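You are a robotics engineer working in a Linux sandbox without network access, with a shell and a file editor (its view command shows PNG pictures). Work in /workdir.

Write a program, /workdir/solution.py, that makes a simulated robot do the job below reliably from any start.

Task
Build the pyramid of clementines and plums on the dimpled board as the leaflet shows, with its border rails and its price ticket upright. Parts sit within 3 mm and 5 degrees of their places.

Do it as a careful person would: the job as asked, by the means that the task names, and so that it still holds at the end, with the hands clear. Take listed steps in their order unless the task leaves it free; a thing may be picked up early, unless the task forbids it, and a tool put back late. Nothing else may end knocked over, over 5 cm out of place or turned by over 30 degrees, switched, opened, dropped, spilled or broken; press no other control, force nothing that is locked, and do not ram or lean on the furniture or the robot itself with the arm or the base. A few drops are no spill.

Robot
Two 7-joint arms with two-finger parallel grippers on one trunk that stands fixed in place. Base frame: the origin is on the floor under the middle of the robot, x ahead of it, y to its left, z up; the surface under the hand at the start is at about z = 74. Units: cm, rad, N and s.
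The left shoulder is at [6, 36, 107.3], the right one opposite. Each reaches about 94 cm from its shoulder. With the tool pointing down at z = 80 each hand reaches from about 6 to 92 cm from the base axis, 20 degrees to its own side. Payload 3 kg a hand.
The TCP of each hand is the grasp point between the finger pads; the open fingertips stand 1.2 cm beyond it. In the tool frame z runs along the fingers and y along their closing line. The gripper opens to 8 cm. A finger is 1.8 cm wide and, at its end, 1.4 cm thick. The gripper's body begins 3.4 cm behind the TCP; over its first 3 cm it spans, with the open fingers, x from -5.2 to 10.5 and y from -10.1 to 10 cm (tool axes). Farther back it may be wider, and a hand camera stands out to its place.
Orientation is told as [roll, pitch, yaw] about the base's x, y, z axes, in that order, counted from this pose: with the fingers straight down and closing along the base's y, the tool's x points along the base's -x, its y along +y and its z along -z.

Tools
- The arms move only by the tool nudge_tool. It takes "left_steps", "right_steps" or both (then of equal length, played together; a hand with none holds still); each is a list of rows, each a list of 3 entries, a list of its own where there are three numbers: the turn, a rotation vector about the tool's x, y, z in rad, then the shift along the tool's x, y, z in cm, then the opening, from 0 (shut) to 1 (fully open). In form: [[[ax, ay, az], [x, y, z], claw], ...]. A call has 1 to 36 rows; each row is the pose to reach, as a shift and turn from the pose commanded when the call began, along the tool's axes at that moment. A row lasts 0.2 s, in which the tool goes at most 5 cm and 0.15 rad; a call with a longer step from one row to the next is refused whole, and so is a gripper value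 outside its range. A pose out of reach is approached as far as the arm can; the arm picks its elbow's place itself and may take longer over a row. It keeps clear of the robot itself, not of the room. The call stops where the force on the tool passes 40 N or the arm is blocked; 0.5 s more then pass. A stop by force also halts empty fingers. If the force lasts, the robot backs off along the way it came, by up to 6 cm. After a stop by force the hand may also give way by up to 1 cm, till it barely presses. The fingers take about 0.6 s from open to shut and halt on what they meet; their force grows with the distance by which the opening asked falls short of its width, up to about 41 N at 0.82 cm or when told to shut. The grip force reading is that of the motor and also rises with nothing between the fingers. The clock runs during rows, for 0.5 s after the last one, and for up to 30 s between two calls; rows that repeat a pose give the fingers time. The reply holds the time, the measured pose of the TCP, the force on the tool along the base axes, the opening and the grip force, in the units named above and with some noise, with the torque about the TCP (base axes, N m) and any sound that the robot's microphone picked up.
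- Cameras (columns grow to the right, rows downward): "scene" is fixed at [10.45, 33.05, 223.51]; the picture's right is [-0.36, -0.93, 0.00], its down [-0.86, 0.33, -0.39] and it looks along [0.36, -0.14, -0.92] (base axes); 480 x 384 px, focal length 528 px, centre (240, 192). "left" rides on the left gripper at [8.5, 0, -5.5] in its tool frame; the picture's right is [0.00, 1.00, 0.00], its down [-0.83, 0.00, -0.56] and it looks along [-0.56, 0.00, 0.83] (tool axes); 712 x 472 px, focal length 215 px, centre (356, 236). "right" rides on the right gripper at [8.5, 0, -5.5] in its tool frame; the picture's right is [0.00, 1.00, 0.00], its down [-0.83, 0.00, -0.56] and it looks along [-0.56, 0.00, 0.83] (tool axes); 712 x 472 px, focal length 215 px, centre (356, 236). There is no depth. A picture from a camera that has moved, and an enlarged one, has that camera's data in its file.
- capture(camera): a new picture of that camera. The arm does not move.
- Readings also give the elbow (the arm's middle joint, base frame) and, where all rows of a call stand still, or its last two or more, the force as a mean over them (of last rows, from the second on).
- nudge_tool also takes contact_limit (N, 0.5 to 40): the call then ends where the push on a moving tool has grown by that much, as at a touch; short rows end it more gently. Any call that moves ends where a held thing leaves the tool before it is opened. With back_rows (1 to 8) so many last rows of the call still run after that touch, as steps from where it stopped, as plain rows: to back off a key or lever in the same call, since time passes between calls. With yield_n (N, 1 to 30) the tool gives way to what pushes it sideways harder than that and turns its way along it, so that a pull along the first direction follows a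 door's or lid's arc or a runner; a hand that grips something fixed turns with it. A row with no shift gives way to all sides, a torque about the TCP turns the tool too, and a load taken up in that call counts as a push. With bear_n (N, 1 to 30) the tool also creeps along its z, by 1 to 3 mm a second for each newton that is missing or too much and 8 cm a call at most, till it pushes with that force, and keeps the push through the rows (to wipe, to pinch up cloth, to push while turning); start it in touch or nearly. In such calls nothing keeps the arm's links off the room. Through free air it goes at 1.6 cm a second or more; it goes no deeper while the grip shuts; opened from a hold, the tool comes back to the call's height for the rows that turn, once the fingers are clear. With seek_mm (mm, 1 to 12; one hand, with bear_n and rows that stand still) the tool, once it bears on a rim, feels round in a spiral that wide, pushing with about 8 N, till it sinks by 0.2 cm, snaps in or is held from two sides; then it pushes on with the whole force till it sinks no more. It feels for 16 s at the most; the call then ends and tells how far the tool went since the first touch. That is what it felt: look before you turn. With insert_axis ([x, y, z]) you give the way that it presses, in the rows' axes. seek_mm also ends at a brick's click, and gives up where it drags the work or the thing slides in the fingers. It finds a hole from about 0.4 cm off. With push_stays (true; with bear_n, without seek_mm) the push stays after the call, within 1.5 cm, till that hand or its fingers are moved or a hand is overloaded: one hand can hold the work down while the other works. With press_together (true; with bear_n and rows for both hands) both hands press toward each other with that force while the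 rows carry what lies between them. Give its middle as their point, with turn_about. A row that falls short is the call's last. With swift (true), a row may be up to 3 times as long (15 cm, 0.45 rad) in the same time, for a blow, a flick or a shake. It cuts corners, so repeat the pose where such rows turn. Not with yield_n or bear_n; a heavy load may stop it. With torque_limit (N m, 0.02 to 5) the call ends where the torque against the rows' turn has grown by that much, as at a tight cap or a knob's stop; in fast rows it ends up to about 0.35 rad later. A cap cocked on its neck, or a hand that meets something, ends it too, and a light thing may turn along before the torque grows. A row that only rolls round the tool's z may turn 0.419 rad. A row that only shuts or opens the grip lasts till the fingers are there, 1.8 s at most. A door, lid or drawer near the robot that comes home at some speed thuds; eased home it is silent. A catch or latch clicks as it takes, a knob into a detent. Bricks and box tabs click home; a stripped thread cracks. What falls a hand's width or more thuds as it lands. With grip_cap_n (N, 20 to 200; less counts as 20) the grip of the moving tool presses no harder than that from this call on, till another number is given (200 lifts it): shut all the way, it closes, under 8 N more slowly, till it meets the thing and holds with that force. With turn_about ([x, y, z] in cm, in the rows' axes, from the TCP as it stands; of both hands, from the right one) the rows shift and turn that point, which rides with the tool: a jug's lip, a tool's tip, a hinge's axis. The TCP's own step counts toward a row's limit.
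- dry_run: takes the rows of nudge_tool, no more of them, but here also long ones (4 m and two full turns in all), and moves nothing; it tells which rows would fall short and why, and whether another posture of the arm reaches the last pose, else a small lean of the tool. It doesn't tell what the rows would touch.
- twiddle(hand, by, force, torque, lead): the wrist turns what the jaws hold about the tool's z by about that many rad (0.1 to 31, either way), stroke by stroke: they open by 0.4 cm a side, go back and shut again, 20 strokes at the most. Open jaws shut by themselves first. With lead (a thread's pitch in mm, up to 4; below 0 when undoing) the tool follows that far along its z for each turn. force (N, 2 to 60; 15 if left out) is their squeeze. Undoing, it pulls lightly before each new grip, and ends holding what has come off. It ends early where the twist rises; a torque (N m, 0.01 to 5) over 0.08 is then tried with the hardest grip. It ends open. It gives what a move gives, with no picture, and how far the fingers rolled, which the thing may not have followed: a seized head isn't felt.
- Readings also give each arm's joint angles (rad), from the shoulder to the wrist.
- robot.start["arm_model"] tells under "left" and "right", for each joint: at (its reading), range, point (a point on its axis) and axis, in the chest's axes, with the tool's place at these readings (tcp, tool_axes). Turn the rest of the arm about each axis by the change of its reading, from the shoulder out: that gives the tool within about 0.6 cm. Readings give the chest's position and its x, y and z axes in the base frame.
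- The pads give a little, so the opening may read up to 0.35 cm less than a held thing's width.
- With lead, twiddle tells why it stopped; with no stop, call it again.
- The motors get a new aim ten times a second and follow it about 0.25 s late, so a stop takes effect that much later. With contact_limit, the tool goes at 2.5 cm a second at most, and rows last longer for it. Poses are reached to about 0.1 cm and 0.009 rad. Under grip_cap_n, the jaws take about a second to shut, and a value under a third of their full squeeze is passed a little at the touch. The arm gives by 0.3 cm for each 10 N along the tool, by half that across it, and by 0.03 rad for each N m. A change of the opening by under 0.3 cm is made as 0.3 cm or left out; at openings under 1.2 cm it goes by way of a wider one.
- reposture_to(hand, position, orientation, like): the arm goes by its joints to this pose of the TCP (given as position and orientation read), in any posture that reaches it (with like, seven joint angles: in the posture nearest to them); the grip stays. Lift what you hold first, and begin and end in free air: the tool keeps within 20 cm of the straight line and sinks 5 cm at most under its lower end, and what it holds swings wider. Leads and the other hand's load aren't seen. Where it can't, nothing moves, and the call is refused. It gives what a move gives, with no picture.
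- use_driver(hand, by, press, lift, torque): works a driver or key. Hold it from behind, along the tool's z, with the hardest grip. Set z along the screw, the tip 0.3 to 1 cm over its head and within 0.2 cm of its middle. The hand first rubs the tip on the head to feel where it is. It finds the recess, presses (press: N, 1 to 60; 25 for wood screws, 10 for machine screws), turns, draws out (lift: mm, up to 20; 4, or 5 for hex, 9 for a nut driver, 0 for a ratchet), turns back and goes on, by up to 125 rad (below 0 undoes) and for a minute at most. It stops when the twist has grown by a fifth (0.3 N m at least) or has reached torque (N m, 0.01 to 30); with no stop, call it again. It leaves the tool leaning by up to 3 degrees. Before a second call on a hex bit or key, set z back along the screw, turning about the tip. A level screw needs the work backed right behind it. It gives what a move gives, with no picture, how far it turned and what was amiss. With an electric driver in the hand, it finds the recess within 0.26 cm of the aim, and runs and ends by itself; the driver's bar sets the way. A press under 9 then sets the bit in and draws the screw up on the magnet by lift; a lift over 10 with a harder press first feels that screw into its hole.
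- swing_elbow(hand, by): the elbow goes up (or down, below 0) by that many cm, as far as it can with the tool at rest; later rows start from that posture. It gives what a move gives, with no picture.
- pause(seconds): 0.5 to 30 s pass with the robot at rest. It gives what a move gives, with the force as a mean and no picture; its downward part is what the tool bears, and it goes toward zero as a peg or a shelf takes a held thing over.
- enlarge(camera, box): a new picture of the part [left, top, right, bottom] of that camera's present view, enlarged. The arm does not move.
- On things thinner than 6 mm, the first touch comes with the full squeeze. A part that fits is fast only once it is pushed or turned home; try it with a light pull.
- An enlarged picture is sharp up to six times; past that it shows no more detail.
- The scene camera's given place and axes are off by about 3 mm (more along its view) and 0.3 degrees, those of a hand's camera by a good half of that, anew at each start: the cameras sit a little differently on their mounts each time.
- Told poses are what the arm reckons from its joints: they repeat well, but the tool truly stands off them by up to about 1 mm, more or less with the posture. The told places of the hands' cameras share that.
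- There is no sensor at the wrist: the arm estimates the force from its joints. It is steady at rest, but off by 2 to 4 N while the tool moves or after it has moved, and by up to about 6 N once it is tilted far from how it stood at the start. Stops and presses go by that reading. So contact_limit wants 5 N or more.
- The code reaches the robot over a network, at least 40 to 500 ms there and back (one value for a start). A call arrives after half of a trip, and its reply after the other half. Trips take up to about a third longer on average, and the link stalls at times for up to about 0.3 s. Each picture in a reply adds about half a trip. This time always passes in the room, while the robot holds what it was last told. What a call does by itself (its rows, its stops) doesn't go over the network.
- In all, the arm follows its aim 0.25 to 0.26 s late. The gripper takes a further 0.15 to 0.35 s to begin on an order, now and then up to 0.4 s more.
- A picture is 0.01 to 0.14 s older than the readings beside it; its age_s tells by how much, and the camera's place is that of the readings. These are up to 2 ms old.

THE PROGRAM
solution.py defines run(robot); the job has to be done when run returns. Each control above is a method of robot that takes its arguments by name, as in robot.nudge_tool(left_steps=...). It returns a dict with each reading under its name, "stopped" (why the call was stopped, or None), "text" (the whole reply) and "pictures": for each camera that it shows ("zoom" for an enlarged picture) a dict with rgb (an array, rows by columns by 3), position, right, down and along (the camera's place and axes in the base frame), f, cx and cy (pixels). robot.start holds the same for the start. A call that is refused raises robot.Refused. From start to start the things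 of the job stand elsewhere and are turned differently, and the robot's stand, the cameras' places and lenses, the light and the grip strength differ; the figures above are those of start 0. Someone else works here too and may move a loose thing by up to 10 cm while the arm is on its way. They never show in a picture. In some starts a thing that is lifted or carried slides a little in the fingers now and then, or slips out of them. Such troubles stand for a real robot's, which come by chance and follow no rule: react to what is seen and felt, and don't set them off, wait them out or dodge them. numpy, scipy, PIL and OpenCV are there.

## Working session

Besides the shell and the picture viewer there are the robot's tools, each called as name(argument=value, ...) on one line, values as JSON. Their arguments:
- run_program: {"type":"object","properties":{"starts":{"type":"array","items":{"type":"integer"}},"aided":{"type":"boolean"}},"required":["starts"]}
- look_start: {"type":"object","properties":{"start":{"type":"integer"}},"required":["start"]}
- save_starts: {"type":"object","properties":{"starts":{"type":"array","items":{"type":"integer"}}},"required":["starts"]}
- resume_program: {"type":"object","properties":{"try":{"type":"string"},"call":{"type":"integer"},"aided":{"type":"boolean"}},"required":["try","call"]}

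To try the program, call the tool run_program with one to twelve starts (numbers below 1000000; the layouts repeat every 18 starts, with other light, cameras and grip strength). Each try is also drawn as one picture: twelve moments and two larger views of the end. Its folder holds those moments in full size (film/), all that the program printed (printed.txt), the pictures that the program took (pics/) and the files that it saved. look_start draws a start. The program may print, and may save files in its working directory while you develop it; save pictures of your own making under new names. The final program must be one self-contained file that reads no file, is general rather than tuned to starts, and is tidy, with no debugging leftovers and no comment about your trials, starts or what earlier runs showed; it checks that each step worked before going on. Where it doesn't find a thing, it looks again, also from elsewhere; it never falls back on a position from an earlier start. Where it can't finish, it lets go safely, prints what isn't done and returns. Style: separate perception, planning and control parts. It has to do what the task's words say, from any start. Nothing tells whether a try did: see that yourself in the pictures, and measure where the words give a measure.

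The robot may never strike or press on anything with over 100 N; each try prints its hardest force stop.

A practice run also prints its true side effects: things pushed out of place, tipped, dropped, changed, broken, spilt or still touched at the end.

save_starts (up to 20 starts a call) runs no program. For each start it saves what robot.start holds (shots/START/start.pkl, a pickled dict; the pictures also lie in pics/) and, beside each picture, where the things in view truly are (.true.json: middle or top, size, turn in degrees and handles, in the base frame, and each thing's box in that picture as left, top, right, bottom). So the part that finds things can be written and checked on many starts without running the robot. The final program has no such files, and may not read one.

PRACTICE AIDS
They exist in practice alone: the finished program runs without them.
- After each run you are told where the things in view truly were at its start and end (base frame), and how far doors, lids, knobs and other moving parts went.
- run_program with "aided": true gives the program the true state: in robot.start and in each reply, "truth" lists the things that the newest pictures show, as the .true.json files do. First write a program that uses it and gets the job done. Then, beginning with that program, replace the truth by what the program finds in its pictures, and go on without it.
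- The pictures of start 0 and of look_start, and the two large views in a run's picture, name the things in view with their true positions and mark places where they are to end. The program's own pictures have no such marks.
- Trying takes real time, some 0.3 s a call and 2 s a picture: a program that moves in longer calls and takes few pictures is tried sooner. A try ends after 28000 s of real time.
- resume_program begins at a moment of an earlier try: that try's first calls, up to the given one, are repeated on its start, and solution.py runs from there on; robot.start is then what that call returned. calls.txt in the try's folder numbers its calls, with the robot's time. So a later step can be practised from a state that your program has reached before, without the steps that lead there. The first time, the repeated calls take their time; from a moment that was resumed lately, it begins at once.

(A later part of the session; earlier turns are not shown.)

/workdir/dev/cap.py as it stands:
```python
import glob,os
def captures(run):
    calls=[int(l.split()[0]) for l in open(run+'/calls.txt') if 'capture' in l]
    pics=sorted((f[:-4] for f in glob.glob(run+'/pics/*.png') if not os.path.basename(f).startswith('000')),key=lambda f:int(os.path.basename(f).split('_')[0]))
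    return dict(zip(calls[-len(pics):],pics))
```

```bash
cd /workdir && sed -n 270,531p src/g_task.py
```

```text
            note(" put", goal.p, show(move))
            arrived = arm.move([move.gate]) if arm.near(move.gate, 1.0, 0.1) else self.travel(arm, move.gate)
            if not self.still_holds(arm):
                return None
            if arrived:
                view = arm.look()
                seen = scene.track_held(thing, view) or thing.kind in FRUITS
                if not scene.track_board(view):
                    seen = False
                    self.search_board()
                    if not arm.load:
                        return None
        return None

    def lower(self, arm, move, place):
        """Lowers the part from the gate, and tells whether it has gone into its place."""
        thing = arm.load
        arm.move([moved(move.gate, -0.3 * Z)])
        short = arm.creep(move.stance, speed=CREEP_SPEED / (1 if thing.kind in FRUITS else 2))
        if short > 0.15: note("  lowered", arm.pose.p - move.stance[:3])
        if not self.still_holds(arm) or short > 0.4:
            return False
        if thing.kind in FRUITS:
            return True
        view = arm.look()
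        if not (self.scene.track_held(thing, view) and self.scene.track_board(view)):
            return False
        distance, angle = place.miss(self.scene.board, thing.pose)
        note("  seated", ((self.scene.board.pose @ place.pose).inv() @ thing.pose).p, np.degrees(angle))
        return distance < 0.6 and angle < np.radians(3)

    def let_go(self, arm, gap):
        arm.load.pose, arm.load.hold, arm.load = arm.pose @ arm.load.hold, None, None
        arm.open(gap)

    def steady(self, arm, ticket):
        """The ticket may tip over within the play of its slot.  Almost shut about its top, the fingers bring it upright
        and keep it so while they rise.  Returns the view from above it."""
        stance, gap = arm.stance, arm.gap
        for _ in range(3):
            arm.creep(stance)
            arm.open(2 * ticket.width)
            arm.creep(drawn_back(stance, 2.2))
            arm.open(gap)
            arm.move([drawn_back(stance, APPROACH)])
            view = arm.look()
            self.scene.track_board(view)
            seen = self.scene.seen_at(ticket.place, [view], ticket)[0]
            note("  lean", np.degrees(seen.pose.tilt))
            if seen.pose.tilt < np.radians(3):
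                break
        return view

    def put(self, arm, place):
        """Puts the held part in its place, and looks whether it stays there.  It may still be held if that fails."""
        scene, thing, first_hold = self.scene, arm.load, arm.load.hold
        for aside in AIMS[:2] if thing.kind in FRUITS else AIMS:
            move = self.line_up(arm, place.pose @ Pose((*aside, 0)))
            if not move or any(aside) and (first_hold.inv() @ thing.hold).tilt > 0.3:
                return False
            if self.lower(arm, move, place):
                break
            if not arm.load:
                return False
            arm.move([moved(arm.stance, Z * (move.gate[2] - arm.pose.p[2]))])
            if not self.still_holds(arm):
                return False
        else:
            return False
        self.let_go(arm, move.gap)
        scene.seat(thing, place)
        if thing.kind == "ticket":
            view = self.steady(arm, thing)
        else:
            arm.move([drawn_back(arm.stance, APPROACH)])
            view = arm.look()
            scene.track_board(view)
        if not scene.sits(place, [view], thing):
            scene.forget(thing)
        return thing in scene.things

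    def set_down(self, arm, poses):
        """Puts the held part down at the first of the poses that can be reached; failing that, right below the hand."""
        thing = arm.load
        for pose in poses:
            move = plan_put(self.scene.space(), arm.side, thing, thing.hold, pose, preference(arm.stance))
            if move and self.travel(arm, move.gate):
                goal = move.stance
                break
            if not self.still_holds(arm):
                return
        else:
            goal = moved(arm.stance, Z * (TABLE_Z + FINGER_TIP - arm.pose.p[2]))
        arm.creep(goal)
        if self.still_holds(arm):
            self.let_go(arm, thing.width + 1.0)
            arm.move([drawn_back(arm.stance, APPROACH)])

    def free_spots(self, thing):
        """Poses for a part at the spots that rails were taken from and that are still free, the roomiest first."""
        def room(spot):
            return min(Thing(thing.kind, spot, thing.roll).gap_to(other) for other in self.scene.things if other is not thing)

        spots = [Pose(spot.p + Z * FRUIT_R * (thing.kind in FRUITS), spot.R) for spot in self.vacated]
        return sorted((spot for spot in spots if room(spot) > 0.7), key=room, reverse=True)

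    # ---- building ------------------------------------------------------------------------------------

    def make_room(self):
        """The hand is too wide to work close to the leaflet, so the board is drawn a little away from it by its
        nearest rail.  A part that it would hem in is moved first.  Tells whether anything had to be done."""
        scene = self.scene
        pull = plan_pull(scene.table, scene.leaflet, scene.board, scene.empty(PLACES), LONGEST_PULL - self.pulled)
        handles = [rail for rail in scene.placed() if rail.kind in RAILS and (rail.pose.p - scene.board.pose.p) @ unit(pull) > 7]
        if not handles:
            return False
        note("pull", pull)
        after = Thing("board", scene.board.pose.shifted(pull))

        def hemmed_in(thing):
            return thing.gap_to(after) < min(0.6 if thing.kind in FRUITS else 2.2, thing.gap_to(scene.board) - 0.3)

        for thing in filter(hemmed_in, scene.loose()):
            spots = [spot for spot in self.free_spots(thing) if not hemmed_in(Thing(thing.kind, spot, thing.roll))]
            if spots:
                choice = self.choose([thing], spots[0])
                if choice and self.take(choice[1], thing, spots[0], choice[2]):
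                    self.set_down(choice[1], spots)
                return True
        self.draw_board(handles[0], pull)
        return True

    def draw_board(self, rail, pull):
        scene = self.scene
        choice = self.choose([rail], rail.pose)
        if not choice:
            return
        _, arm, move = choice
        move = self.seize(arm, rail, move, lambda _: plan_take(scene.space(rail), arm.side, rail, rail.pose, self.bias(arm)))
        if move:
            shift = (self.drag(arm, move, moved(arm.stance, pull)).out(rail.pose.p) - rail.pose.p) * [1, 1, 0]
            self.pulled += norm(shift)
            scene.move_board(scene.board.pose.shifted(shift))
        if not scene.track_board(arm.look()):
            self.search_board()

    def swivel(self, ticket, holder):
        """Gets the ticket's holder a little way off the wall.  Tells whether there was a way to try that."""
        def plan(arm):
            return plan_swivel(self.scene.space(ticket, holder), arm.side, ticket, holder, self.bias(arm))

        arm = self.arms[int(ticket.pose.p[1] < 0)]
        move = plan(arm)
        if not move:
            return False
        move = self.seize(arm, ticket, move, lambda _: plan(arm))
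        if move:
            self.swivelled = True
            self.drag(arm, move, move.end)
            end = arm.pose @ move.hold
            yaw = ticket.pose.yaw + wrap(end.yaw - ticket.pose.yaw, np.pi)
            carry(ticket, [holder], Pose.level(*end.p[:2], ticket.pose.p[2], yaw))
            self.finds(arm, ticket)
        return True

    def slide(self, ticket):
        """Draws a flat ticket to where it can be pinched.  Tells whether there was a way to try that."""
        scene, arm = self.scene, self.arms[int(ticket.pose.p[1] < 0)]
        view = self.view_of(ticket.pose.p + 3 * X, 18)
        on_tray = functools.partial(tray_share, view, things=scene.things)
        move = plan_slide(scene.space(ticket), arm.side, ticket, on_tray, self.bias(arm))
        if not move or not self.enter(arm, move):
            return False
        note(" slide", move.stance, move.end - move.stance)
        arm.creep(moved(move.stance, -Z * 2 * SKIM))
        arm.wipe((move.end - move.stance)[:3])
        arm.move([moved(arm.stance, Z * APPROACH)])
        scene.forget(ticket)
        scene.last_seen, self.failed = arm.pose.p, []
        return True

    def free_ticket(self, ticket, choice):
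        """Moves a ticket that is hard to take where it is.  Tells whether that was tried."""
        hard = not choice or choice[2].cost > 6
        if ticket.flat:
            return (hard or ticket.pose.tilt > 0.1 or len(self.failed) > 1) and self.slide(ticket)
        return hard and not self.swivelled and any(self.swivel(ticket, holder) for holder in self.scene.holders_of(ticket))

    def next_place(self):
        """The nearest empty place of the first step that is not complete."""
        for step in STEPS:
            if self.scene.empty(step):
                return min(self.scene.empty(step), key=lambda place: self.scene.board.pose.out(place.pose.p)[0])
        return None

    def fill(self, place):
        """Brings a part to a place.  One that has come to lie on the board is taken before any other.
        Parts that seem out of the hands' reach are looked for anew."""
        scene, target = self.scene, self.scene.board.pose @ place.pose
        things = scene.loose(place.kind)
        if not things:
            raise Unable("no %s was found" % place.kind)
        choice = self.choose([thing for thing in things if scene.on_board(thing)], target) or self.choose(things, target)
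        if place.kind == "ticket" and self.free_ticket(things[0], choice):
            return False
        if not choice:
            for thing in things:
                scene.forget(thing)
            return False
        thing, arm, move = choice
        if not self.take(arm, thing, target, move):
            return False
        origin, arm = thing.pose, self.stand_up(arm)
        if arm.load and not thing.roll and self.put(arm, place):
            return True
        if arm.load:
            self.failed.append(move.stance)
            self.set_down(arm, [origin] + self.free_spots(thing))
            self.inspect()
        return False

    def build(self):
        scene = self.scene
        for _ in range(MOST_ROUNDS):
            checkpoint(self)
            place = self.next_place()
            if scene.missing() > self.given_up_on or place and not scene.loose(place.kind):
                self.search()
                place = self.next_place()
            if not place:
                self.inspect()
                if not self.next_place():
                    return
            elif self.setbacks < 5 and self.make_room() or not self.fill(place):
                self.setbacks += 1
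                if self.setbacks > MOST_SETBACKS:
                    raise Unable("the %s could not be put in its place" % place.kind)
            else:
                self.setbacks, self.failed = 0, []
        raise Unable("parts keep leaving their places")

    def finish(self):
        """Lets go of anything that is still held, and takes the hands away."""
        for arm in self.arms:
            if arm.load:
                self.set_down(arm, self.free_spots(arm.load))
            if self.scene.leaflet and self.park(arm):
                arm.open(FULL_GAP)


def run(robot):
    job = Job(robot)
    try:
        if not restore(job):
            job.survey()
        job.build()
        print("The pyramid is built.")
    except (Unable, robot.Refused) as reason:
        left = ", ".join(place.kind for place in job.scene.empty(PLACES))
        print("Not finished: %s.  Still to be placed: %s." % (reason, left))
    finally:
        job.finish()
```

```bash
cd /workdir && cat dev/ends.py dev/lean.py dev/measure.py; ls runs/058_start331; python3 dev/ends.py 058
```

```text
import sys,glob; sys.path.insert(0,'/workdir/dev')
from cap import captures
from PIL import Image, ImageDraw
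runs=sorted(glob.glob('/workdir/runs/%s_start*'%sys.argv[1])); k=int(sys.argv[2]) if len(sys.argv)>2 else -1
w,h=400,330
W=Image.new('RGB',(w*4,h*((len(runs)+3)//4)))
for i,r in enumerate(runs):
    C=captures(r); n=sorted(C)[k]
    im=Image.open(C[n]+'.png').convert('RGB').rotate(180).crop((106,50,606,462)).resize((w,h),Image.LANCZOS)
    ImageDraw.Draw(im).text((5,5),r.split('_')[-1],fill=(255,255,0)); W.paste(im,(w*(i%4),h*(i//4)))
W.save('/tmp/a.png')
exec(open('/workdir/dev/load.py').read())
import sys,re; sys.path.insert(0,'/workdir/dev')
from cap import captures
def note(*a): pass
def views_of(run,bx,by,yaw,k=3):
    C=captures(run); ns=sorted(C)[-k:]
    B=Pose.level(bx,by,TABLE_Z,np.radians(yaw))@Pose((0,1.3,0)); views=[]
    for n in ns:
        cam=Camera(); v=pic(C[n],cam,8.0 if n in ns[-2:] else 2.2)
        board=Thing('board',B); parts=[Thing(p.kind,B@p.pose) for p in PLACES]
        set_balance(v,Thing('table',Pose((bx+8,by,TABLE_Z))))
        fit(board,[v],parts+[board],(0.5,0.5,0.3,0.01,0.01,0.03),riders=[p for p in parts if p.kind!='ticket'])
        v.told=B@board.pose.inv()@v.told; views.append(v)
    return B,views
if __name__=='__main__':
    rows=[]
    for a in sys.argv[2:]:
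        st,bx,by,yaw=a.split(','); B,views=views_of('/workdir/runs/%s_start%s'%(sys.argv[1],st),*map(float,(bx,by,yaw)))
        T=B@PLACES[-1].pose; row=[]
        for v in views:
            # the plane of the ticket's top, rectified: 100 px per cm across, 25 along
            xs,ys=np.meshgrid(np.linspace(-5,5,250),np.linspace(-0.9,0.9,180))
            P=T.out(np.stack([xs,ys,0*xs+5],-1)); im=(255*(v.sample(v.rgb.astype(np.float32),v.project(P))/255.)**0.55).astype(np.uint8)
            for y in both(0.17): im[int(round(89.5+y*100)),::6]=(255,0,0)
            for y in both(0.17+5*np.tan(np.radians(5))): im[int(round(89.5+y*100)),::6]=(0,255,255)
            for x in both(4): im[::6,int(round(124.5+x*25))]=(255,0,0)
            im[-2:]=255; im[:,-2:]=255; row.append(im)
        cv2.putText(row[0],st,(4,16),0,0.5,(255,255,0),1); rows.append(np.hstack(row))
    if len(rows)%2: rows.append(0*rows[0])
    Image.fromarray(np.hstack([np.vstack(rows[0::2]),np.vstack(rows[1::2])])).save('/tmp/a.png')
exec(open('/workdir/dev/load.py').read())
import sys,re; sys.path.insert(0,'/workdir/dev')
from cap import captures
def note(*a): pass
def measure(run,bx,by,yaw):
    C=captures(run); ns=sorted(C)[-3:]
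    B=Pose.level(bx,by,TABLE_Z,np.radians(yaw))@Pose((0,1.3,0))
    views=[]
    for n in ns:
        cam=Camera(); v=pic(C[n],cam,8.0 if n!=ns[0] else 2.2)
        px=v.image.reshape(-1,3)
        board=Thing('board',B); parts=[Thing(p.kind,B@p.pose) for p in PLACES]
        tab=Thing('table',Pose((bx+8,by,TABLE_Z)))
        try: set_balance(v,tab)
        except Exception: pass
        s=fit(board,[v],parts+[board],(0.5,0.5,0.3,0.01,0.01,0.03),riders=[p for p in parts if p.kind!='ticket'])
        v.told=B@board.pose.inv()@v.told
        views.append(v)
    parts=[Thing(p.kind,B@p.pose) for p in PLACES]; board=Thing('board',B); best=[]
    for lean in (0,-.05,.05,-.1,.1):
        t=Thing('ticket',B@PLACES[-1].pose@Pose(axes=turn(X*lean)))
        s=fit(t,views,parts[:-1]+[board],(0.2,0.1,0.2,0.1,0.03,0.03))
        best.append((s[0]*np.sqrt(colour_share(t,views,parts[:-1]+[board])),s[0],t))
    _,s,t=max(best,key=lambda b:b[0]); off=(B@PLACES[-1].pose).inv()@t.pose
    mid=off.out(Z*2.5)-Z*2.5
    return 'ticket middle off %s = %.1f mm, turn %s deg, support %.2f'%(mid,10*norm(mid),np.degrees(rotation_vector(off.R)).round(1),s)
for a in sys.argv[2:]:
    st,bx,by,yaw=a.split(','); run='/workdir/runs/%s_start%s'%(sys.argv[1],st)
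    L=open(run+'/calls.txt').read().split('\n')
    print(st,measure(run,float(bx),float(by),float(yaw)),'pauses',[l.split()[0] for l in L if 'pause' in l],flush=True)
calls.txt
film
film.png
pics
printed.txt
solution.py
```

```bash
cd /workdir && cat src/d_scene.py; cat dev/fallen3.py dev/r336.py dev/load.py dev/build.py
```

```text
# ======================================================================================================
# Perception: keeping track of the things
# ======================================================================================================

PARTS = {kind: sum(place.kind == kind for place in PLACES) for kind in WIDTH}
SLIDES = sorted(((x, 0, z, 0, pitch, 0) for x in (0, 1.1, -1.1, 2.2, -2.2) for z in (0, -0.7)
                 for pitch in (0, 0.12, -0.12, 0.26, -0.26)), key=lambda slide: norm(np.array(slide) * [1, 1, 1, 9, 9, 9]))[1:]


class Scene:
    def __init__(self):
        self.table = self.leaflet = self.board = self.last_seen = None
        self.things, self.false_tickets = [], 0

    def loose(self, kind=None):
        return [thing for thing in self.things if thing.kind in ([kind] if kind else PARTS)
                and not thing.place and not thing.hold]

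    def placed(self):
        return [thing for thing in self.things if thing.place]

    def beside_board(self):
        return [thing for thing in self.things if thing is not self.board and not thing.place]

    def empty(self, places):
        return [place for place in places if not any(thing.place is place for thing in self.things)]

    def missing(self, kind=None):
        kinds = [kind] if kind else PARTS
        return sum(PARTS[k] for k in kinds) - sum(thing.kind in kinds for thing in self.things)

    def on_board(self, thing):
        return self.board.solids[0].distance(thing.pose.p * [1, 1, 0] + Z * TABLE_Z) < 0.5

    def holders_of(self, thing):
        """The holder, if this is the ticket and stands in it."""
        return [holder for holder in self.things if (thing.kind, thing.roll, holder.kind) == ("ticket", 0, "holder")
                and norm(holder.pose.p - thing.pose.p) < 1.5]

    def space(self, *but):
        return Space(self.table, [thing for thing in self.things if thing not in but and not thing.hold])

    def forget(self, thing):
        note("lost", thing.kind, thing.pose.p)
        self.things.remove(thing)
        self.last_seen = thing.pose.p

    def felt_nothing(self, thing):
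        """An empty holder can look much like one with the ticket in it, so more is asked of the next sighting."""
        if self.holders_of(thing):
            self.false_tickets += 1
            self.forget(thing)

    def seat(self, thing, place):
        thing.pose, thing.hold, thing.place = self.board.pose @ place.pose, None, place

    def move_board(self, pose):
        self.board.pose = pose
        for thing in self.placed():
            self.seat(thing, thing.place)

    def find_setting(self, views):
        """The table and the leaflet."""
        self.table = find_table(views)
        if self.table:
            for view in views[-2:]:
                set_balance(view, self.table)
            self.leaflet = find_leaflet(views, self.table)
        self.things = [self.leaflet] if self.leaflet else []
        return bool(self.leaflet)

    def refine_setting(self, views):
        fit(self.table, views, self.things, reaches=(1.0, 0.5, 0.3))
        self.leaflet.pose = Pose(self.leaflet.pose.p, self.table.pose.R)
        fit(self.leaflet, views, self.things, ON_A_LEVEL[:3] + NO_TURN, (1.0, 0.6, 0.3))

    def locate_board(self, views):
        """The support and the pose of the best fit of the board.  One that was seen before has not turned round."""
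        headings = [self.board.pose.yaw] if self.board else degrees(0, 270, 90)
        return find_board(views, self.table, self.beside_board(), [thing.place for thing in self.placed()], headings)

    def find_board(self, view):
        support, pose = self.locate_board([view])
        note("  find board", support, pose.p, np.degrees(pose.yaw))
        if support < (0.55 if self.placed() else 0.8):
            return False
        if not self.board:
            self.board = Thing("board", pose)
            self.things.append(self.board)
        self.move_board(pose)
        return True

    def discover(self, views):
        """Searches the views for the parts that are not accounted for.  One that lies in its place counts as placed."""
        fallen = self.last_seen is not None
        known = len(self.things)
        for kind in FRUITS:
            if self.missing(kind):
                self.things += find_fruits(kind, self.missing(kind), views, self.table, self.things, fallen)
        for kind in RAILS:
            if self.missing(kind):
                self.things += find_rails(kind, self.missing(kind), views, self.table, self.things, fallen)
        note("found", [(t.kind, t.pose.p.round(1).tolist(), t.roll) for t in self.things[known:]][:3])
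        if self.missing("ticket"):
            others = [thing for thing in self.things if thing.kind != "holder"]
            found = find_ticket(views, self.table, others, min(0.4 + 0.2 * self.false_tickets, 0.9))
            self.things = others + found if found else self.things
        for place in self.empty(PLACES):
            for thing in self.loose(place.kind):
                if place.miss(self.board, thing.pose)[0] < 1.2 and not thing.roll and self.sits(place, views, thing):
                    self.seat(thing, place)
            if place.kind not in FRUITS and self.missing(place.kind) and self.empty([place]) and self.sits(place, views):
                self.things.append(Thing(place.kind, self.board.pose))
                self.seat(self.things[-1], place)
        if self.missing("ticket") and fallen:
            self.things += filter(None, [find_flat_ticket(views, self.table, self.things)])

    def track_board(self, view):
        """Brings the board's pose up to date.  Fails unless it is about where it was, and fits no better a dimple farther on."""
        fit_from = functools.partial(fit_board, places=[thing.place for thing in self.placed()], views=[view],
                                     others=self.beside_board(), freedom=(1, 1, 0.03, 1e-4, 1e-4, 0.1))
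        support, pose = fit_from(self.board.pose)
        change = self.board.pose.inv() @ pose
        if support < 0.85 or norm(change.p) > 0.3: note("  board", support, change.p, np.degrees(change.yaw))
        rivals = (fit_from(pose @ Pose((x, y, 0)))[0] for x, y in DIMPLES if (x == 0) != (y == 0))
        if support < 0.55 or norm(pose.p - self.board.pose.p) > 1.0 or support < 0.85 and max(rivals) > support:
            return False
        self.move_board(pose)
        return True

    def track_held(self, thing, view):
        """Finds how the part really lies between the fingers."""
        thing.pose = view.tool @ thing.hold
        if thing.kind in FRUITS:
            support = refit(thing, [view], self.things, (0.3, 0.1, 0.3) + NO_TURN, [], (0.9, 0.5, 0.3, 0.15))
        elif thing.flat:
            support = refit(thing, [view], self.things, (0.4, 0.05, 0.05, 0.02, 0.05, 0.01),
                            [(x, 0, 0, 0, 0, 0) for x in both(0.5)], SHORT_OF_TEXT)
        elif thing.kind == "ticket":
            support = fit_edge_on(thing, view, max(TABLE_Z + SLOT_TOP - thing.pose.p[2], 0))
            fit(thing, [view], self.things, (1e-3, 0.1, 1e-3, 0.005, 1e-4, 0.005), (0.2, 0.12, 0.08))
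        else:
            reaches = (0.8, 0.5, 0.3, 0.15, 0.1)
            support = fit(thing, [view], self.things, (0.05, 0.1, 0.08, 0.003, 0.01, 0.01), reaches[2:])[0]
            if support < 0.8:
                thing.pose = view.tool @ thing.hold
                support = refit(thing, [view], self.things, (0.5, 0.1, 0.3, 0.003, 0.08, 0.01), SLIDES, reaches)
        change = (view.tool @ thing.hold).inv() @ thing.pose
        if thing.kind not in FRUITS or support < 0.6 or norm(change.p) > 0.3: note("  held", support, change.p, np.degrees(rotation_vector(change.R)))
        if support > 0.45:
            thing.hold = view.tool.inv() @ thing.pose
        thing.pose = view.tool @ thing.hold
        return support > 0.45

    def track_loose(self, view, wanted=None, enough=0.7):
        """Brings the loose parts near the camera up to date, and looks for those that are no longer where they were.
        The wanted one has to show enough of its edges."""
        count = len(self.things)
        for thing in self.loose():
            if thing is wanted or norm(thing.pose.p - view.pose.p) < 28 and in_sight(thing, view, self.things) > 0.7:
                before, fruit = thing.pose, thing.kind in FRUITS
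                riders = self.holders_of(thing)
                if thing.flat:
                    support = fit_flat_ticket(thing, [view], self.things)
                else:
                    support = refit(thing, [view], self.things, freedom_of(thing), SIDEWAYS if thing is wanted else [],
                                    (0.9,) + REACHES, riders)
                coloured = not fruit or colour_share(thing, [view], self.things) > 0.6
                if thing is wanted and (support < 0.85 or norm(thing.pose.p - before.p) > 0.5 or not fruit) or support < 0.3 or not coloured: note("  loose", thing.kind, support, coloured, thing.pose.p - before.p)
                if support < (enough if thing is wanted else 0.2 if fruit else 0.4) - 0.2 * len(riders) or not coloured:
                    self.forget(thing)
                elif support < 0.7 and thing is not wanted:
                    carry(thing, riders, before)
        if len(self.things) < count:
            self.discover([view])

    def seen_at(self, place, views, but):
        """The right part as the views show it at a place, with the support of its edges and its share of colour.
        The ticket may lean; its edges alone cannot be told from those of the slot's block."""
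        others, options = [other for other in self.things if other is not but], []
        freedom = IN_A_SLOT if place.kind == "ticket" else ON_PEGS if place.kind in RAILS else IN_A_POCKET
        for lean in (0, *both(TICKET_LEAN)) if place.kind == "ticket" else (0,):
            thing = Thing(place.kind, self.board.pose @ place.pose @ Pose(axes=turn(X * lean)))
            options.append((thing, fit(thing, views, others, freedom)[0], colour_share(thing, views, others)))
        return max(options, key=lambda option: (option[1] - 0.8 * option[0].pose.tilt) * np.sqrt(option[2]))

    def evidence(self, place, views, but):
        """How well the views show the edges, and the colour, of the right part sitting at a place."""
        thing, support, share = self.seen_at(place, views, but)
        distance, angle = place.miss(self.board, thing.pose)
        if place.kind not in FRUITS or support < 0.6 or share < 0.7 or distance > 0.25: note("  sits", place.kind, support, share, distance, np.degrees(angle))
        return support * (distance < 0.6 and angle < np.radians(5)), share

    def sits(self, place, views, but=None):
        edges, colour = self.evidence(place, views, but)
        return edges > 0.5 and place.kind not in FRUITS or edges > 0.3 and colour > 0.55 and place.kind not in RAILS

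    def inspect(self, views):
        """Forgets the placed parts whose places lie open to a view and do not show them."""
        for thing in self.placed():
            clear = [view for view in views if in_sight(thing, view, self.things) > 0.6]
            if clear and sum(self.evidence(thing.place, clear, thing)) < 0.8:
                self.forget(thing)
exec(open('/workdir/dev/load.py').read())
def note(*a): pass
def unpack(d):
    pickle.dump(d,open('/tmp/_c.pkl','wb')); s,_=state('/tmp/_c.pkl')
    return s,s.things[-1],Pose(*d['target']),[Pose(*v) for v in d['vac']]
CASES=[unpack(d) for d in pickle.load(open('/workdir/dev/noplan.pkl','rb'))]
def anyhold(s,t,*but):
    best=(99,None)
    for side in (-1,1):
        sp=s.space(t,*but)
        for h in height_of(t.kind,t.roll)+np.array([-0.2,0.1,0.4]):
            for sh in (0,2,-2,4,-4,6.5,-6.5):
                st=plank_stances(side,t.pose,plank_hold(sh,h,0))
                for spare in (1.2,0.7):
                    b,c=best_stance(sp,side,st,np.zeros(2),t.width+spare,HOPELESS)
                    if b is not None and c<best[0]: best=(round(c,1),sh,round(h-height_of(t.kind,t.roll),1))
    return best
if __name__=='__main__':
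  for k,(s,t,target,vac) in enumerate(CASES):
    near=sorted((o for o in s.things if o is not t),key=t.gap_to)[:2]
    o=near[0]
    print(k,t.kind[0],t.roll,t.pose.p[:2].round(),round(np.degrees(t.pose.yaw)),[(x.kind[:5]+'*'*bool(x.place),round(float(t.gap_to(x)),1)) for x in near],'any',*anyhold(s,t),
          '| nb',*(anyhold(s,o) if o.kind in RAILS and not o.place else ''))
exec(open('/workdir/dev/load.py').read())
import sys,time; sys.path.insert(0,'/workdir/dev')
from cap import captures
C=captures('/workdir/runs/058_start336')
for n in (117,119,121,131):
    s,cams=state('/workdir/runs/059_start336/state_092.pkl')
    s.forget(s.loose('white rail')[0])
    v=pic(C[n],cams['right'],8.0)
    s.track_loose(v); s.discover([v])
    print(n,[(t.kind,t.pose.p,round(np.degrees(t.pose.yaw)),t.roll) for t in s.loose('white rail')], s.missing())
    for t in s.loose('white rail'):
        place=s.empty(STEPS[1])[0]; target=s.board.pose@place.pose
        for side in (-1,1):
            t0=time.time(); m=plan_take(s.space(t),side,t,target,preference(np.array([50,-30,95,0,0,0.])))
            print('  ',side,m and (m.stance,m.cost),round(time.time()-t0,1))
print(s.table.pose.p,np.degrees(s.table.pose.yaw),TABLE_HALF,[(t.kind,t.pose.p) for t in s.things if t.kind not in('clementine',)])
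t=s.loose('white rail')[0]; sp=s.space(t)
for sh in (6.5,5.3,4.1,2,0,-2,-4.1,-6.5):
    h=plank_hold(sh,height_of(t.kind,t.roll)-0.2,0); st=plank_stances(-1,t.pose,h)
    g=sp.gaps(-1,st,t.width+1.2)
    print(sh,st[:,:2].ravel(),np.degrees(st[:,3]),'strain',strain(-1,st),'gap',g.min(1),g.argmin(1),'crowd',sp.crowding(-1,st,t.width+1.2))
import pickle,glob,numpy as np
np.set_printoptions(precision=2,suppress=True,linewidth=200)
src=''.join(open(f).read() for f in sorted(glob.glob('/workdir/src/*.py')))
def note(*a): print(*a)
exec(compile(src,'solution','exec'),globals())
from PIL import Image
_View=View
def View(d,cam,gap): return _View(d,cam,told_pose(d)@CAMERA_MOUNT.inv(),gap)
def survey(i):
    D=pickle.load(open(glob.glob(f'/workdir/runs/*_start{i}/survey.pkl')[0],'rb'))
    cams={'L':Camera(),'R':Camera()}
    V={k:View(D[k],cams[k[0]],8.0) for k in D}
    for k in V: V[k].rgb=D[k]['rgb']
    T={(t['name'],tuple(t['centre'])):t for k in D for t in D[k]['truth']}
    import json
    for c in ['scene','left','right']:
        for t in json.load(open(f'/workdir/shots/{i}/pics/000_{c}.true.json'))['things']: T[(t['name'],tuple(t['centre']))]=t
    return V,cams,list(T.values())
def draw(view,things,scale=2,box=None,reach=0.2):
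    im=cv2.resize(view.rgb,None,fx=scale,fy=scale,interpolation=cv2.INTER_CUBIC)
    for t in things:
        s=Sighting(t,view,things,reach)
        if not s.count: continue
        px=view.project(s.points);m=s.misses(Pose(),view.pose)
        for p,w,e in zip(px,s.weights,m):
            c=(0,255,0) if w>.5 and abs(e)<.9 else (255,0,0)
            q=np.round((p+.5)*scale-.5).astype(int); im[q[1]:q[1]+1+(scale>1),q[0]:q[0]+1+(scale>1)]=c
    return im[::-1,::-1]
import json
def pic(path,cam,gap=8.0):
    d=json.load(open(path+'.json')); d['rgb']=np.array(Image.open(path+'.png').convert('RGB'))
    v=View(d,cam,gap); v.rgb=d['rgb']; return v
def state(path):
    d=pickle.load(open(path,'rb')); s=Scene(); s.table=Thing("table",Pose(*d["table"]))
    for k,p,R,pl in d["things"]:
        t=Thing(k,Pose(p,R)); t.place=None if pl is None else PLACES[pl]; s.things.append(t)
    for t,r in zip(s.things,d.get("rolls",[])): t.roll=r
    s.last_seen=d.get("last")
    s.leaflet=[t for t in s.things if t.kind=="leaflet"][0]; s.board=[t for t in s.things if t.kind=="board"][0]
    cams={}
    for n,(o,b) in zip(('left','right'),d['cams']):
        cams[n]=Camera(); cams[n].offset,cams[n].balance=o,b
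    return s,cams
def look(run,n):
    import sys; sys.path.insert(0,'/workdir/dev')
    from cap import captures
    run='/workdir/runs/'+run; f=open(run+'/looks.pkl','rb')
    while True:
        d=pickle.load(f)
        if d['n']>=n: break
    pickle.dump(d,open('/tmp/_s.pkl','wb')); s,cams=state('/tmp/_s.pkl')
    for t,h in zip(s.things,d['holds']): t.hold=h and Pose(*h)
    return s,pic(captures(run)[d['n']],cams[d['arm']],d['gap'])
def looks(run):
    f=open('/workdir/runs/'+run+'/looks.pkl','rb')
    while True:
        try: yield pickle.load(f)
        except EOFError: return
import glob,sys
src=''.join(open(f).read() for f in sorted(glob.glob('/workdir/src/*.py')))+open('/workdir/dev/hooks.py').read()
for a in sys.argv[1:]:
    src+= '\nRESTORE=%r\n'%open(a,'rb').read() if a.endswith('.pkl') else '\n'+open(a).read()
compile(src,'s','exec'); open('/workdir/solution.py','w').write(src)
```

View /tmp/a.png

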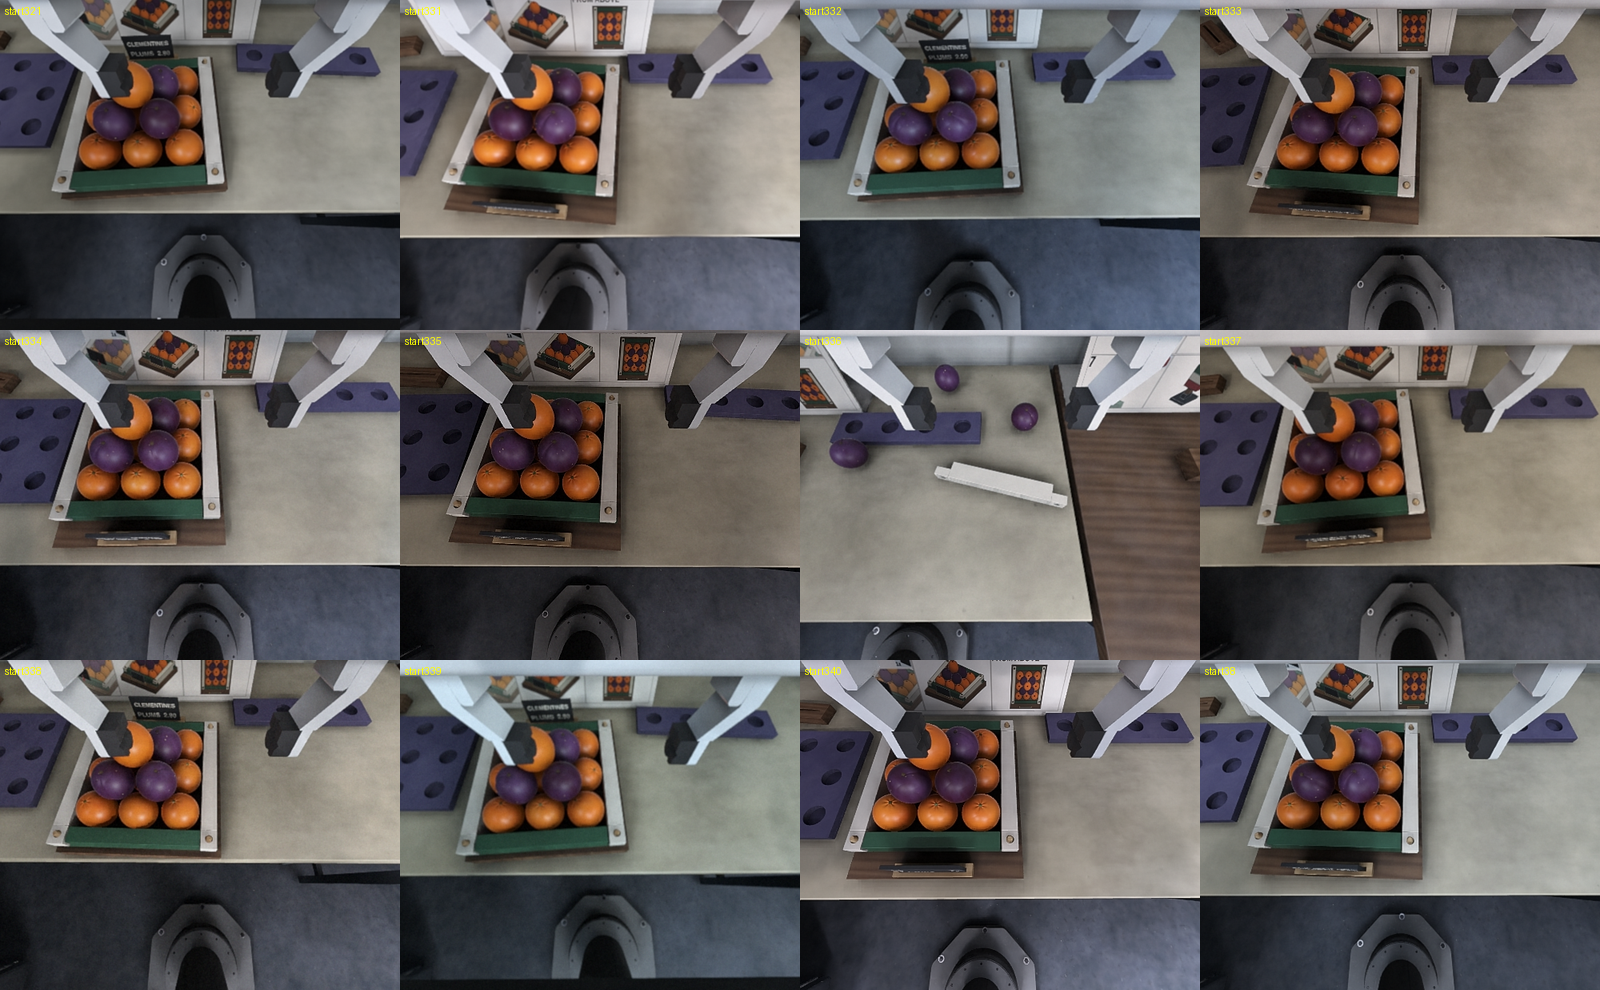

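```bash
cd /workdir && python3 dev/fallen3.py; cat dev/hooks.py; cat dev/fallen2.py 2>/dev/null | head -60
```

```text
0 g 0 [ 49. -22.] 94 [('white', 0.5), ('white', 5.5)] any 5.6 6.5 0.4 | nb 1.8 -4 0.4
1 g 3 [ 44. -17.] 96 [('green', 0.5), ('board', 3.3)] any 99 None | nb 15.2 -6.5 0.4
2 w 3 [ 56. -10.] 142 [('board', 0.4), ('white*', 1.2)] any 0.2 -2 0.4 | nb
3 g 0 [ 50. -18.] 88 [('white', 0.8), ('board', 4.1)] any 99 None | nb 99 None
4 g 3 [ 49. -19.] 89 [('white', 0.9), ('board', 4.9)] any 99 None | nb 99 None
5 w 3 [ 54. -22.] 94 [('white', 0.3), ('board', 8.0)] any 99 None | nb 0.0 -6.5 0.4
6 g 0 [ 50. -17.] 84 [('white', 0.4), ('board', 3.4)] any 99 None | nb 99 None
7 g 0 [ 47. -15.] 78 [('board', 1.4), ('white', 2.0)] any 0.0 0 -0.2 | nb
8 w 3 [ 57. -10.] 142 [('board', 0.6), ('white*', 1.4)] any 0.2 -2 0.4 | nb
9 g 0 [68.  3.] 87 [('leafl', 0.2), ('plum', 0.2)] any 99 None | nb
10 g 0 [ 42. -19.] 102 [('board', 5.4), ('white', 5.4)] any 0.0 0 -0.2 | nb
11 g 0 [ 44. -15.] 95 [('board', 0.7), ('green*', 1.5)] any 0.0 0 -0.2 | nb
12 g 0 [ 41. -18.] 102 [('board', 4.3), ('green*', 6.5)] any 0.0 0 -0.2 | nb
13 g 0 [ 48. -22.] 100 [('white', 1.5), ('board', 2.6)] any 0.0 -2 -0.2 | nb 0.2 -6.5 0.4
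14 g 0 [ 43. -20.] 83 [('board', 0.9), ('green*', 1.8)] any 0.0 0 -0.2 | nb
15 g 0 [ 41. -25.] 79 [('plum', 4.0), ('board', 6.0)] any 0.0 0 -0.2 | nb
16 g 0 [ 43. -28.] 112 [('plum', 3.7), ('white', 4.6)] any 0.0 0 -0.2 | nb
17 g 0 [ 40. -23.] 93 [('board', 3.5), ('green*', 5.8)] any 0.0 0 -0.2 | nb
18 g 0 [ 44. -25.] 130 [('white', 0.6), ('white', 4.5)] any 0.0 0 -0.2 | nb 0.2 -6.5 0.4
19 g 1 [ 48. -16.] 97 [('white', 0.8), ('board', 4.7)] any 99 None | nb 99 None
20 g 0 [ 50. -19.] 93 [('white', 0.6), ('plum', 6.3)] any 99 None | nb 99 None
21 g 0 [ 49. -15.] 88 [('white', 0.3), ('board', 3.7)] any 12.0 -6.5 0.4 | nb 2.6 -6.5 0.4
22 g 3 [ 48. -14.] 91 [('white', 1.3), ('board', 3.3)] any 99 None | nb 2.5 -6.5 0.4
23 g 0 [ 49. -13.] 89 [('white', 0.6), ('board', 1.8)] any 99 None | nb 0.6 -6.5 0.4
24 w 2 [ 60. -10.] 72 [('board', 1.6), ('plum', 1.9)] any 0.0 0 -0.2 | nb
25 g 1 [ 42. -20.] 92 [('green', 1.2), ('white', 8.0)] any 14.0 6.5 0.4 | nb 3.3 -6.5 0.4
26 w 1 [ 58. -19.] 109 [('plum', 0.2), ('white', 0.8)] any 4.0 2 0.4 | nb
27 g 3 [ 49. -18.] 93 [('white', 0.3), ('white', 4.9)] any 99 None | nb 99 None
28 w 1 [51. -1.] 8 [('board', 0.4), ('green*', 1.7)] any 99 None | nb
29 g 0 [34.  4.] 91 [('board', 0.3), ('green', 6.1)] any 99 None | nb
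30 g 0 [ 39. -32.] 95 [('white', 0.3), ('white', 5.6)] any 99 None | nb 1.6 6.5 0.4
31 w 0 [ 45. -32.] 87 [('white', 1.0), ('plum', 6.5)] any 99 None | nb 99 None
32 w 0 [53. -1.] 92 [('board', 1.9), ('green*', 2.5)] any 99 None | nb
33 w 3 [ 49. -28.] 99 [('plum', 0.7), ('plum', 3.2)] any 0.2 2 0.4 | nb
34 w 3 [ 49. -30.] 108 [('plum', 0.8), ('plum', 5.4)] any 0.2 2 0.4 | nb
35 w 1 [ 65. -15.] 89 [('white', 0.1), ('plum', 3.8)] any 99 None | nb 99 None
36 g 3 [ 58. -10.] 71 [('white', 0.5), ('green', 0.7)] any 2.1 0 0.4 | nb 0.0 0 -0.2
37 g 0 [ 39. -14.] 92 [('white', 0.7), ('board', 1.3)] any 0.1 6.5 0.4 | nb 0.4 6.5 0.4
38 g 2 [64. 12.] 87 [('board', 0.2), ('leafl', 3.5)] any 99 None | nb
39 g 0 [ 40. -17.] 89 [('white', 0.9), ('board', 3.7)] any 99 None | nb 99 None
40 w 3 [50. -5.] -1 [('board', 1.1), ('green*', 1.7)] any 99 None | nb
41 g 0 [ 38. -15.] 105 [('white', 0.2), ('board', 5.1)] any 0.0 0 -0.2 | nb 0.0 0 -0.2
42 w 0 [ 64. -21.] 86 [('white', 1.2), ('board', 4.4)] any 99 None | nb 99 None
43 g 1 [ 57. -21.] 90 [('white', 1.9), ('board', 4.4)] any 15.1 6.5 0.4 | nb 2.6 6.5 -0.2
44 g 3 [ 58. -22.] 89 [('white', 1.0), ('board', 5.7)] any 99 None | nb 99 None
45 g 1 [ 54. -19.] 91 [('green', 0.8), ('board', 3.1)] any 99 None | nb 99 None
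46 g 1 [ 58. -19.] 85 [('white', 0.3), ('board', 2.4)] any 99 None | nb 0.2 6.5 0.4
47 g 2 [ 54. -31.] 94 [('white', 0.8), ('board', 4.0)] any 99 None | nb 99 None
48 g 3 [ 55. -33.] 94 [('white', 0.2), ('white', 4.8)] any 99 None | nb 99 None
49 g 3 [ 58. -21.] 91 [('white', 1.4), ('white', 5.4)] any 99 None | nb 99 None
50 w 2 [ 63. -18.] 89 [('white', 1.0), ('board', 4.0)] any 99 None | nb 0.8 6.5 0.4
51 g 0 [ 59. -16.] 92 [('white', 1.3), ('board', 2.0)] any 0.0 -6.5 -0.2 | nb 2.0 4 0.4
52 g 3 [ 59. -18.] 89 [('white', 0.6), ('green', 3.6)] any 99 None | nb 99 None
53 w 3 [ 62. -22.] 89 [('white', 1.4), ('plum', 7.7)] any 99 None | nb 99 None
54 g 3 [ 55. -22.] 99 [('green', 1.2), ('white', 3.4)] any 99 None | nb 0.5 6.5 -0.2
55 g 3 [ 58. -19.] 79 [('white', 0.5), ('green', 0.8)] any 0.6 2 0.4 | nb 2.4 -2 0.1
56 g 0 [ 56. -22.] 102 [('white', 2.8), ('white', 6.7)] any 0.0 0 -0.2 | nb 2.1 6.5 0.4
57 w 3 [67. -7.] 168 [('board', 0.9), ('leafl', 1.8)] any 0.2 -6.5 0.4 | nb
58 w 1 [ 66. -22.] 85 [('plum', 4.6), ('plum', 5.2)] any 0.2 -6.5 0.4 | nb
59 g 1 [ 55. -22.] 100 [('green', 1.0), ('white', 3.7)] any 99 None | nb 4.8 6.5 -0.2
60 g 0 [ 38. -14.] 80 [('board', 0.6), ('white', 2.4)] any 0.0 0 -0.2 | nb
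61 g 0 [ 40. -17.] 81 [('white', 0.1), ('board', 3.6)] any 99 None | nb 99 None
62 g 0 [ 49. -15.] 73 [('white', 0.1), ('white', 1.0)] any 1.0 6.5 0.4 | nb 0.0 6.5 -0.2
63 g 1 [ 59. -23.] 88 [('white', 0.5), ('white', 5.9)] any 99 None | nb 99 None
64 g 1 [ 54. -18.] 94 [('green', 0.5), ('board', 2.4)] any 99 None | nb 99 None
65 w 3 [57. -8.] 177 [('white', 0.2), ('board', 1.1)] any 99 None | nb 0.0 0 -0.2
66 g 0 [ 59. -20.] 87 [('white', 0.6), ('board', 4.0)] any 99 None | nb 99 None
67 g 1 [ 54. -21.] 82 [('green', 0.2), ('white', 4.1)] any 99 None | nb 12.2 6.5 0.4
68 w 0 [59. -5.] -10 [('board', 0.6), ('green*', 1.2)] any 99 None | nb
69 w 2 [60. -5.] -9 [('board', 1.0), ('green*', 1.6)] any 99 None | nb
70 g 0 [ 69. -34.] 88 [('white', 1.4), ('board', 3.6)] any 13.3 6.5 0.4 | nb 14.5 -6.5 0.4
71 g 0 [ 61. -34.] 114 [('white', 1.0), ('board', 4.7)] any 0.0 0 -0.2 | nb 0.0 0 -0.2
72 g 0 [ 67. -32.] 70 [('white', 0.4), ('board', 2.4)] any 0.0 0 -0.2 | nb 0.0 0 -0.2
73 g 1 [ 48. -17.] 84 [('white', 0.9), ('green', 1.0)] any 99 None | nb 0.2 6.5 -0.2
74 g 1 [ 47. -17.] 96 [('green', 1.3), ('white', 1.6)] any 99 None | nb 1.0 6.5 -0.2


# ---- development hooks ----
import pickle as _pk, os as _os
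np.set_printoptions(precision=2, suppress=True, linewidth=250)
_S = {"t": 0.0, "n": 0}
RESTORE = None
def note(*a):
    print("[%d %.0f]" % (_S["n"], _S["t"]), *[round(float(x), 2) if isinstance(x, (float, np.floating)) else x for x in a])
def show(m):
    return "%s yaw %d lean %s gap %.1f hold %s cost %.2f" % (m.stance[:3], np.degrees(m.stance[3]), np.degrees(m.stance[4:]).round(), m.gap, m.hold.p, m.cost)
def trace(arm, reply, goal):
    _S["t"] = reply["t"]
    extra = [l for l in reply["text"].split("\n") if any(w in l for w in ("reach", "ound", "heard"))]
    if reply["stopped"] or extra:
        note("   !", arm.name, (reply["stopped"] or "").replace("the force on the tool ", "").split("hand): ")[-1][:60], [e[:160] for e in extra], "off", arm.pose.p - goal.p, "F", reply[arm.name+"_contact_force"], "gap", arm.gap)
_M = {1: [], -1: []}
def mounts(arm, view):
    m = CAMERA_MOUNT.inv() @ arm.pose.inv() @ view.told
    _M[arm.side].append([*(arm.pose.inv() @ view.told).p, *np.degrees(rotation_vector(m.R))])
def checkpoint(job):
    T = job.scene.things
    d = dict(table=(job.scene.table.pose.p, job.scene.table.pose.R), cams=[(a.camera.offset, a.camera.balance) for a in job.arms],
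             things=[(t.kind, t.pose.p, t.pose.R, PLACES.index(t.place) if t.place else None) for t in T], n=_S["n"], t=_S["t"],
             rolls=[t.roll for t in T], vac=[(v.p, v.R) for v in job.vacated], pulled=job.pulled, last=job.scene.last_seen)
    _pk.dump(d, open("state_%03d.pkl" % _S["n"], "wb"))
    note("== placed", len(job.scene.placed()), "setbacks", job.setbacks, "missing", job.scene.missing())
def restore(job):
    if not RESTORE:
        return False
    d = _pk.loads(RESTORE); s = job.scene
    _S["n"] = d["n"]
    s.table = Thing("table", Pose(*d["table"])); s.things = []
    for k, p, R, pl in d["things"]:
        t = Thing(k, Pose(p, R)); t.place = None if pl is None else PLACES[pl]; s.things.append(t)
    for t, r in zip(s.things, d.get("rolls", [])): t.roll = r
    s.leaflet = [t for t in s.things if t.kind == "leaflet"][0]; s.board = [t for t in s.things if t.kind == "board"][0]
    job.vacated = [Pose(*v) for v in d.get("vac", [])]; job.pulled = d.get("pulled", 0); s.last_seen = d.get("last")
    for a, (o, b) in zip(job.arms, d["cams"]):
        a.camera.offset, a.camera.balance = o, b
        a.opening = a.gap / 8
    return True
class _Counted:
    def __init__(s, r): s.r = r; s.start = r.start; s.Refused = r.Refused
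    def __getattr__(s, k):
        f = getattr(s.r, k)
        def g(**kw):
            _S["n"] += 1
            return f(**kw)
        return g
_run = run
def run(robot):
    import sys
    out = sys.stdout; sys.stdout = open("log.txt", "w", buffering=1)
    try:
        _run(_Counted(robot))
        for k in _M:
            if _M[k]: print("mount", np.median(_M[k], 0), np.std(_M[k], 0))
    finally:
        sys.stdout.close(); sys.stdout = out
        L = open("log.txt").read().split("\n")
        print("\n".join([l[:90] for l in L if any(w in l for w in ("lost", "no route"))][:3] + [l[:100] for l in L if l.startswith(("Not", "The"))]))

    print("SUMMARY", _S["n"], "calls", round(_S["t"]), "s")
_look, _init = Arm.look, Job.__init__
_J = []
def _job_init(self, robot):
    _init(self, robot); _J.append(self)
def _dump_look(arm):
    view = _look(arm); s = _J[-1].scene
    if s.board:
        d = dict(table=(s.table.pose.p, s.table.pose.R), cams=[(a.camera.offset, a.camera.balance) for a in _J[-1].arms], n=_S["n"], arm=arm.name, gap=arm.gap,
                 things=[(t.kind, t.pose.p, t.pose.R, PLACES.index(t.place) if t.place else None) for t in s.things],
                 rolls=[t.roll for t in s.things], last=s.last_seen, holds=[t.hold and (t.hold.p, t.hold.R) for t in s.things])
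        with open("looks.pkl", "ab") as f: _pk.dump(d, f)
    return view
Arm.look, Job.__init__ = _dump_look, _job_init
exec(open('/workdir/dev/fallen.py').read().split("if __name__")[0])
def pack(s,t,target,vac):
    return dict(table=(s.table.pose.p,s.table.pose.R),things=[(x.kind,x.pose.p,x.pose.R,PLACES.index(x.place) if x.place else None) for x in s.things],rolls=[x.roll for x in s.things],cams=[],
      vac=[(v.p,v.R) for v in vac],target=(target.p,target.R))
def job2(run):
    return [pack(s,t,target,vac) for s,t,target,vac in cases(run) if not any(plan_take(s.space(t),side,t,target,preference(np.array([50,30*side,95,0,0,0.]))) for side in (-1,1))]
R=mp.Pool(2).map(job2,RUNS); R=[c for r in R for c in r]; pickle.dump(R,open('/workdir/dev/noplan.pkl','wb')); print(len(R))
```

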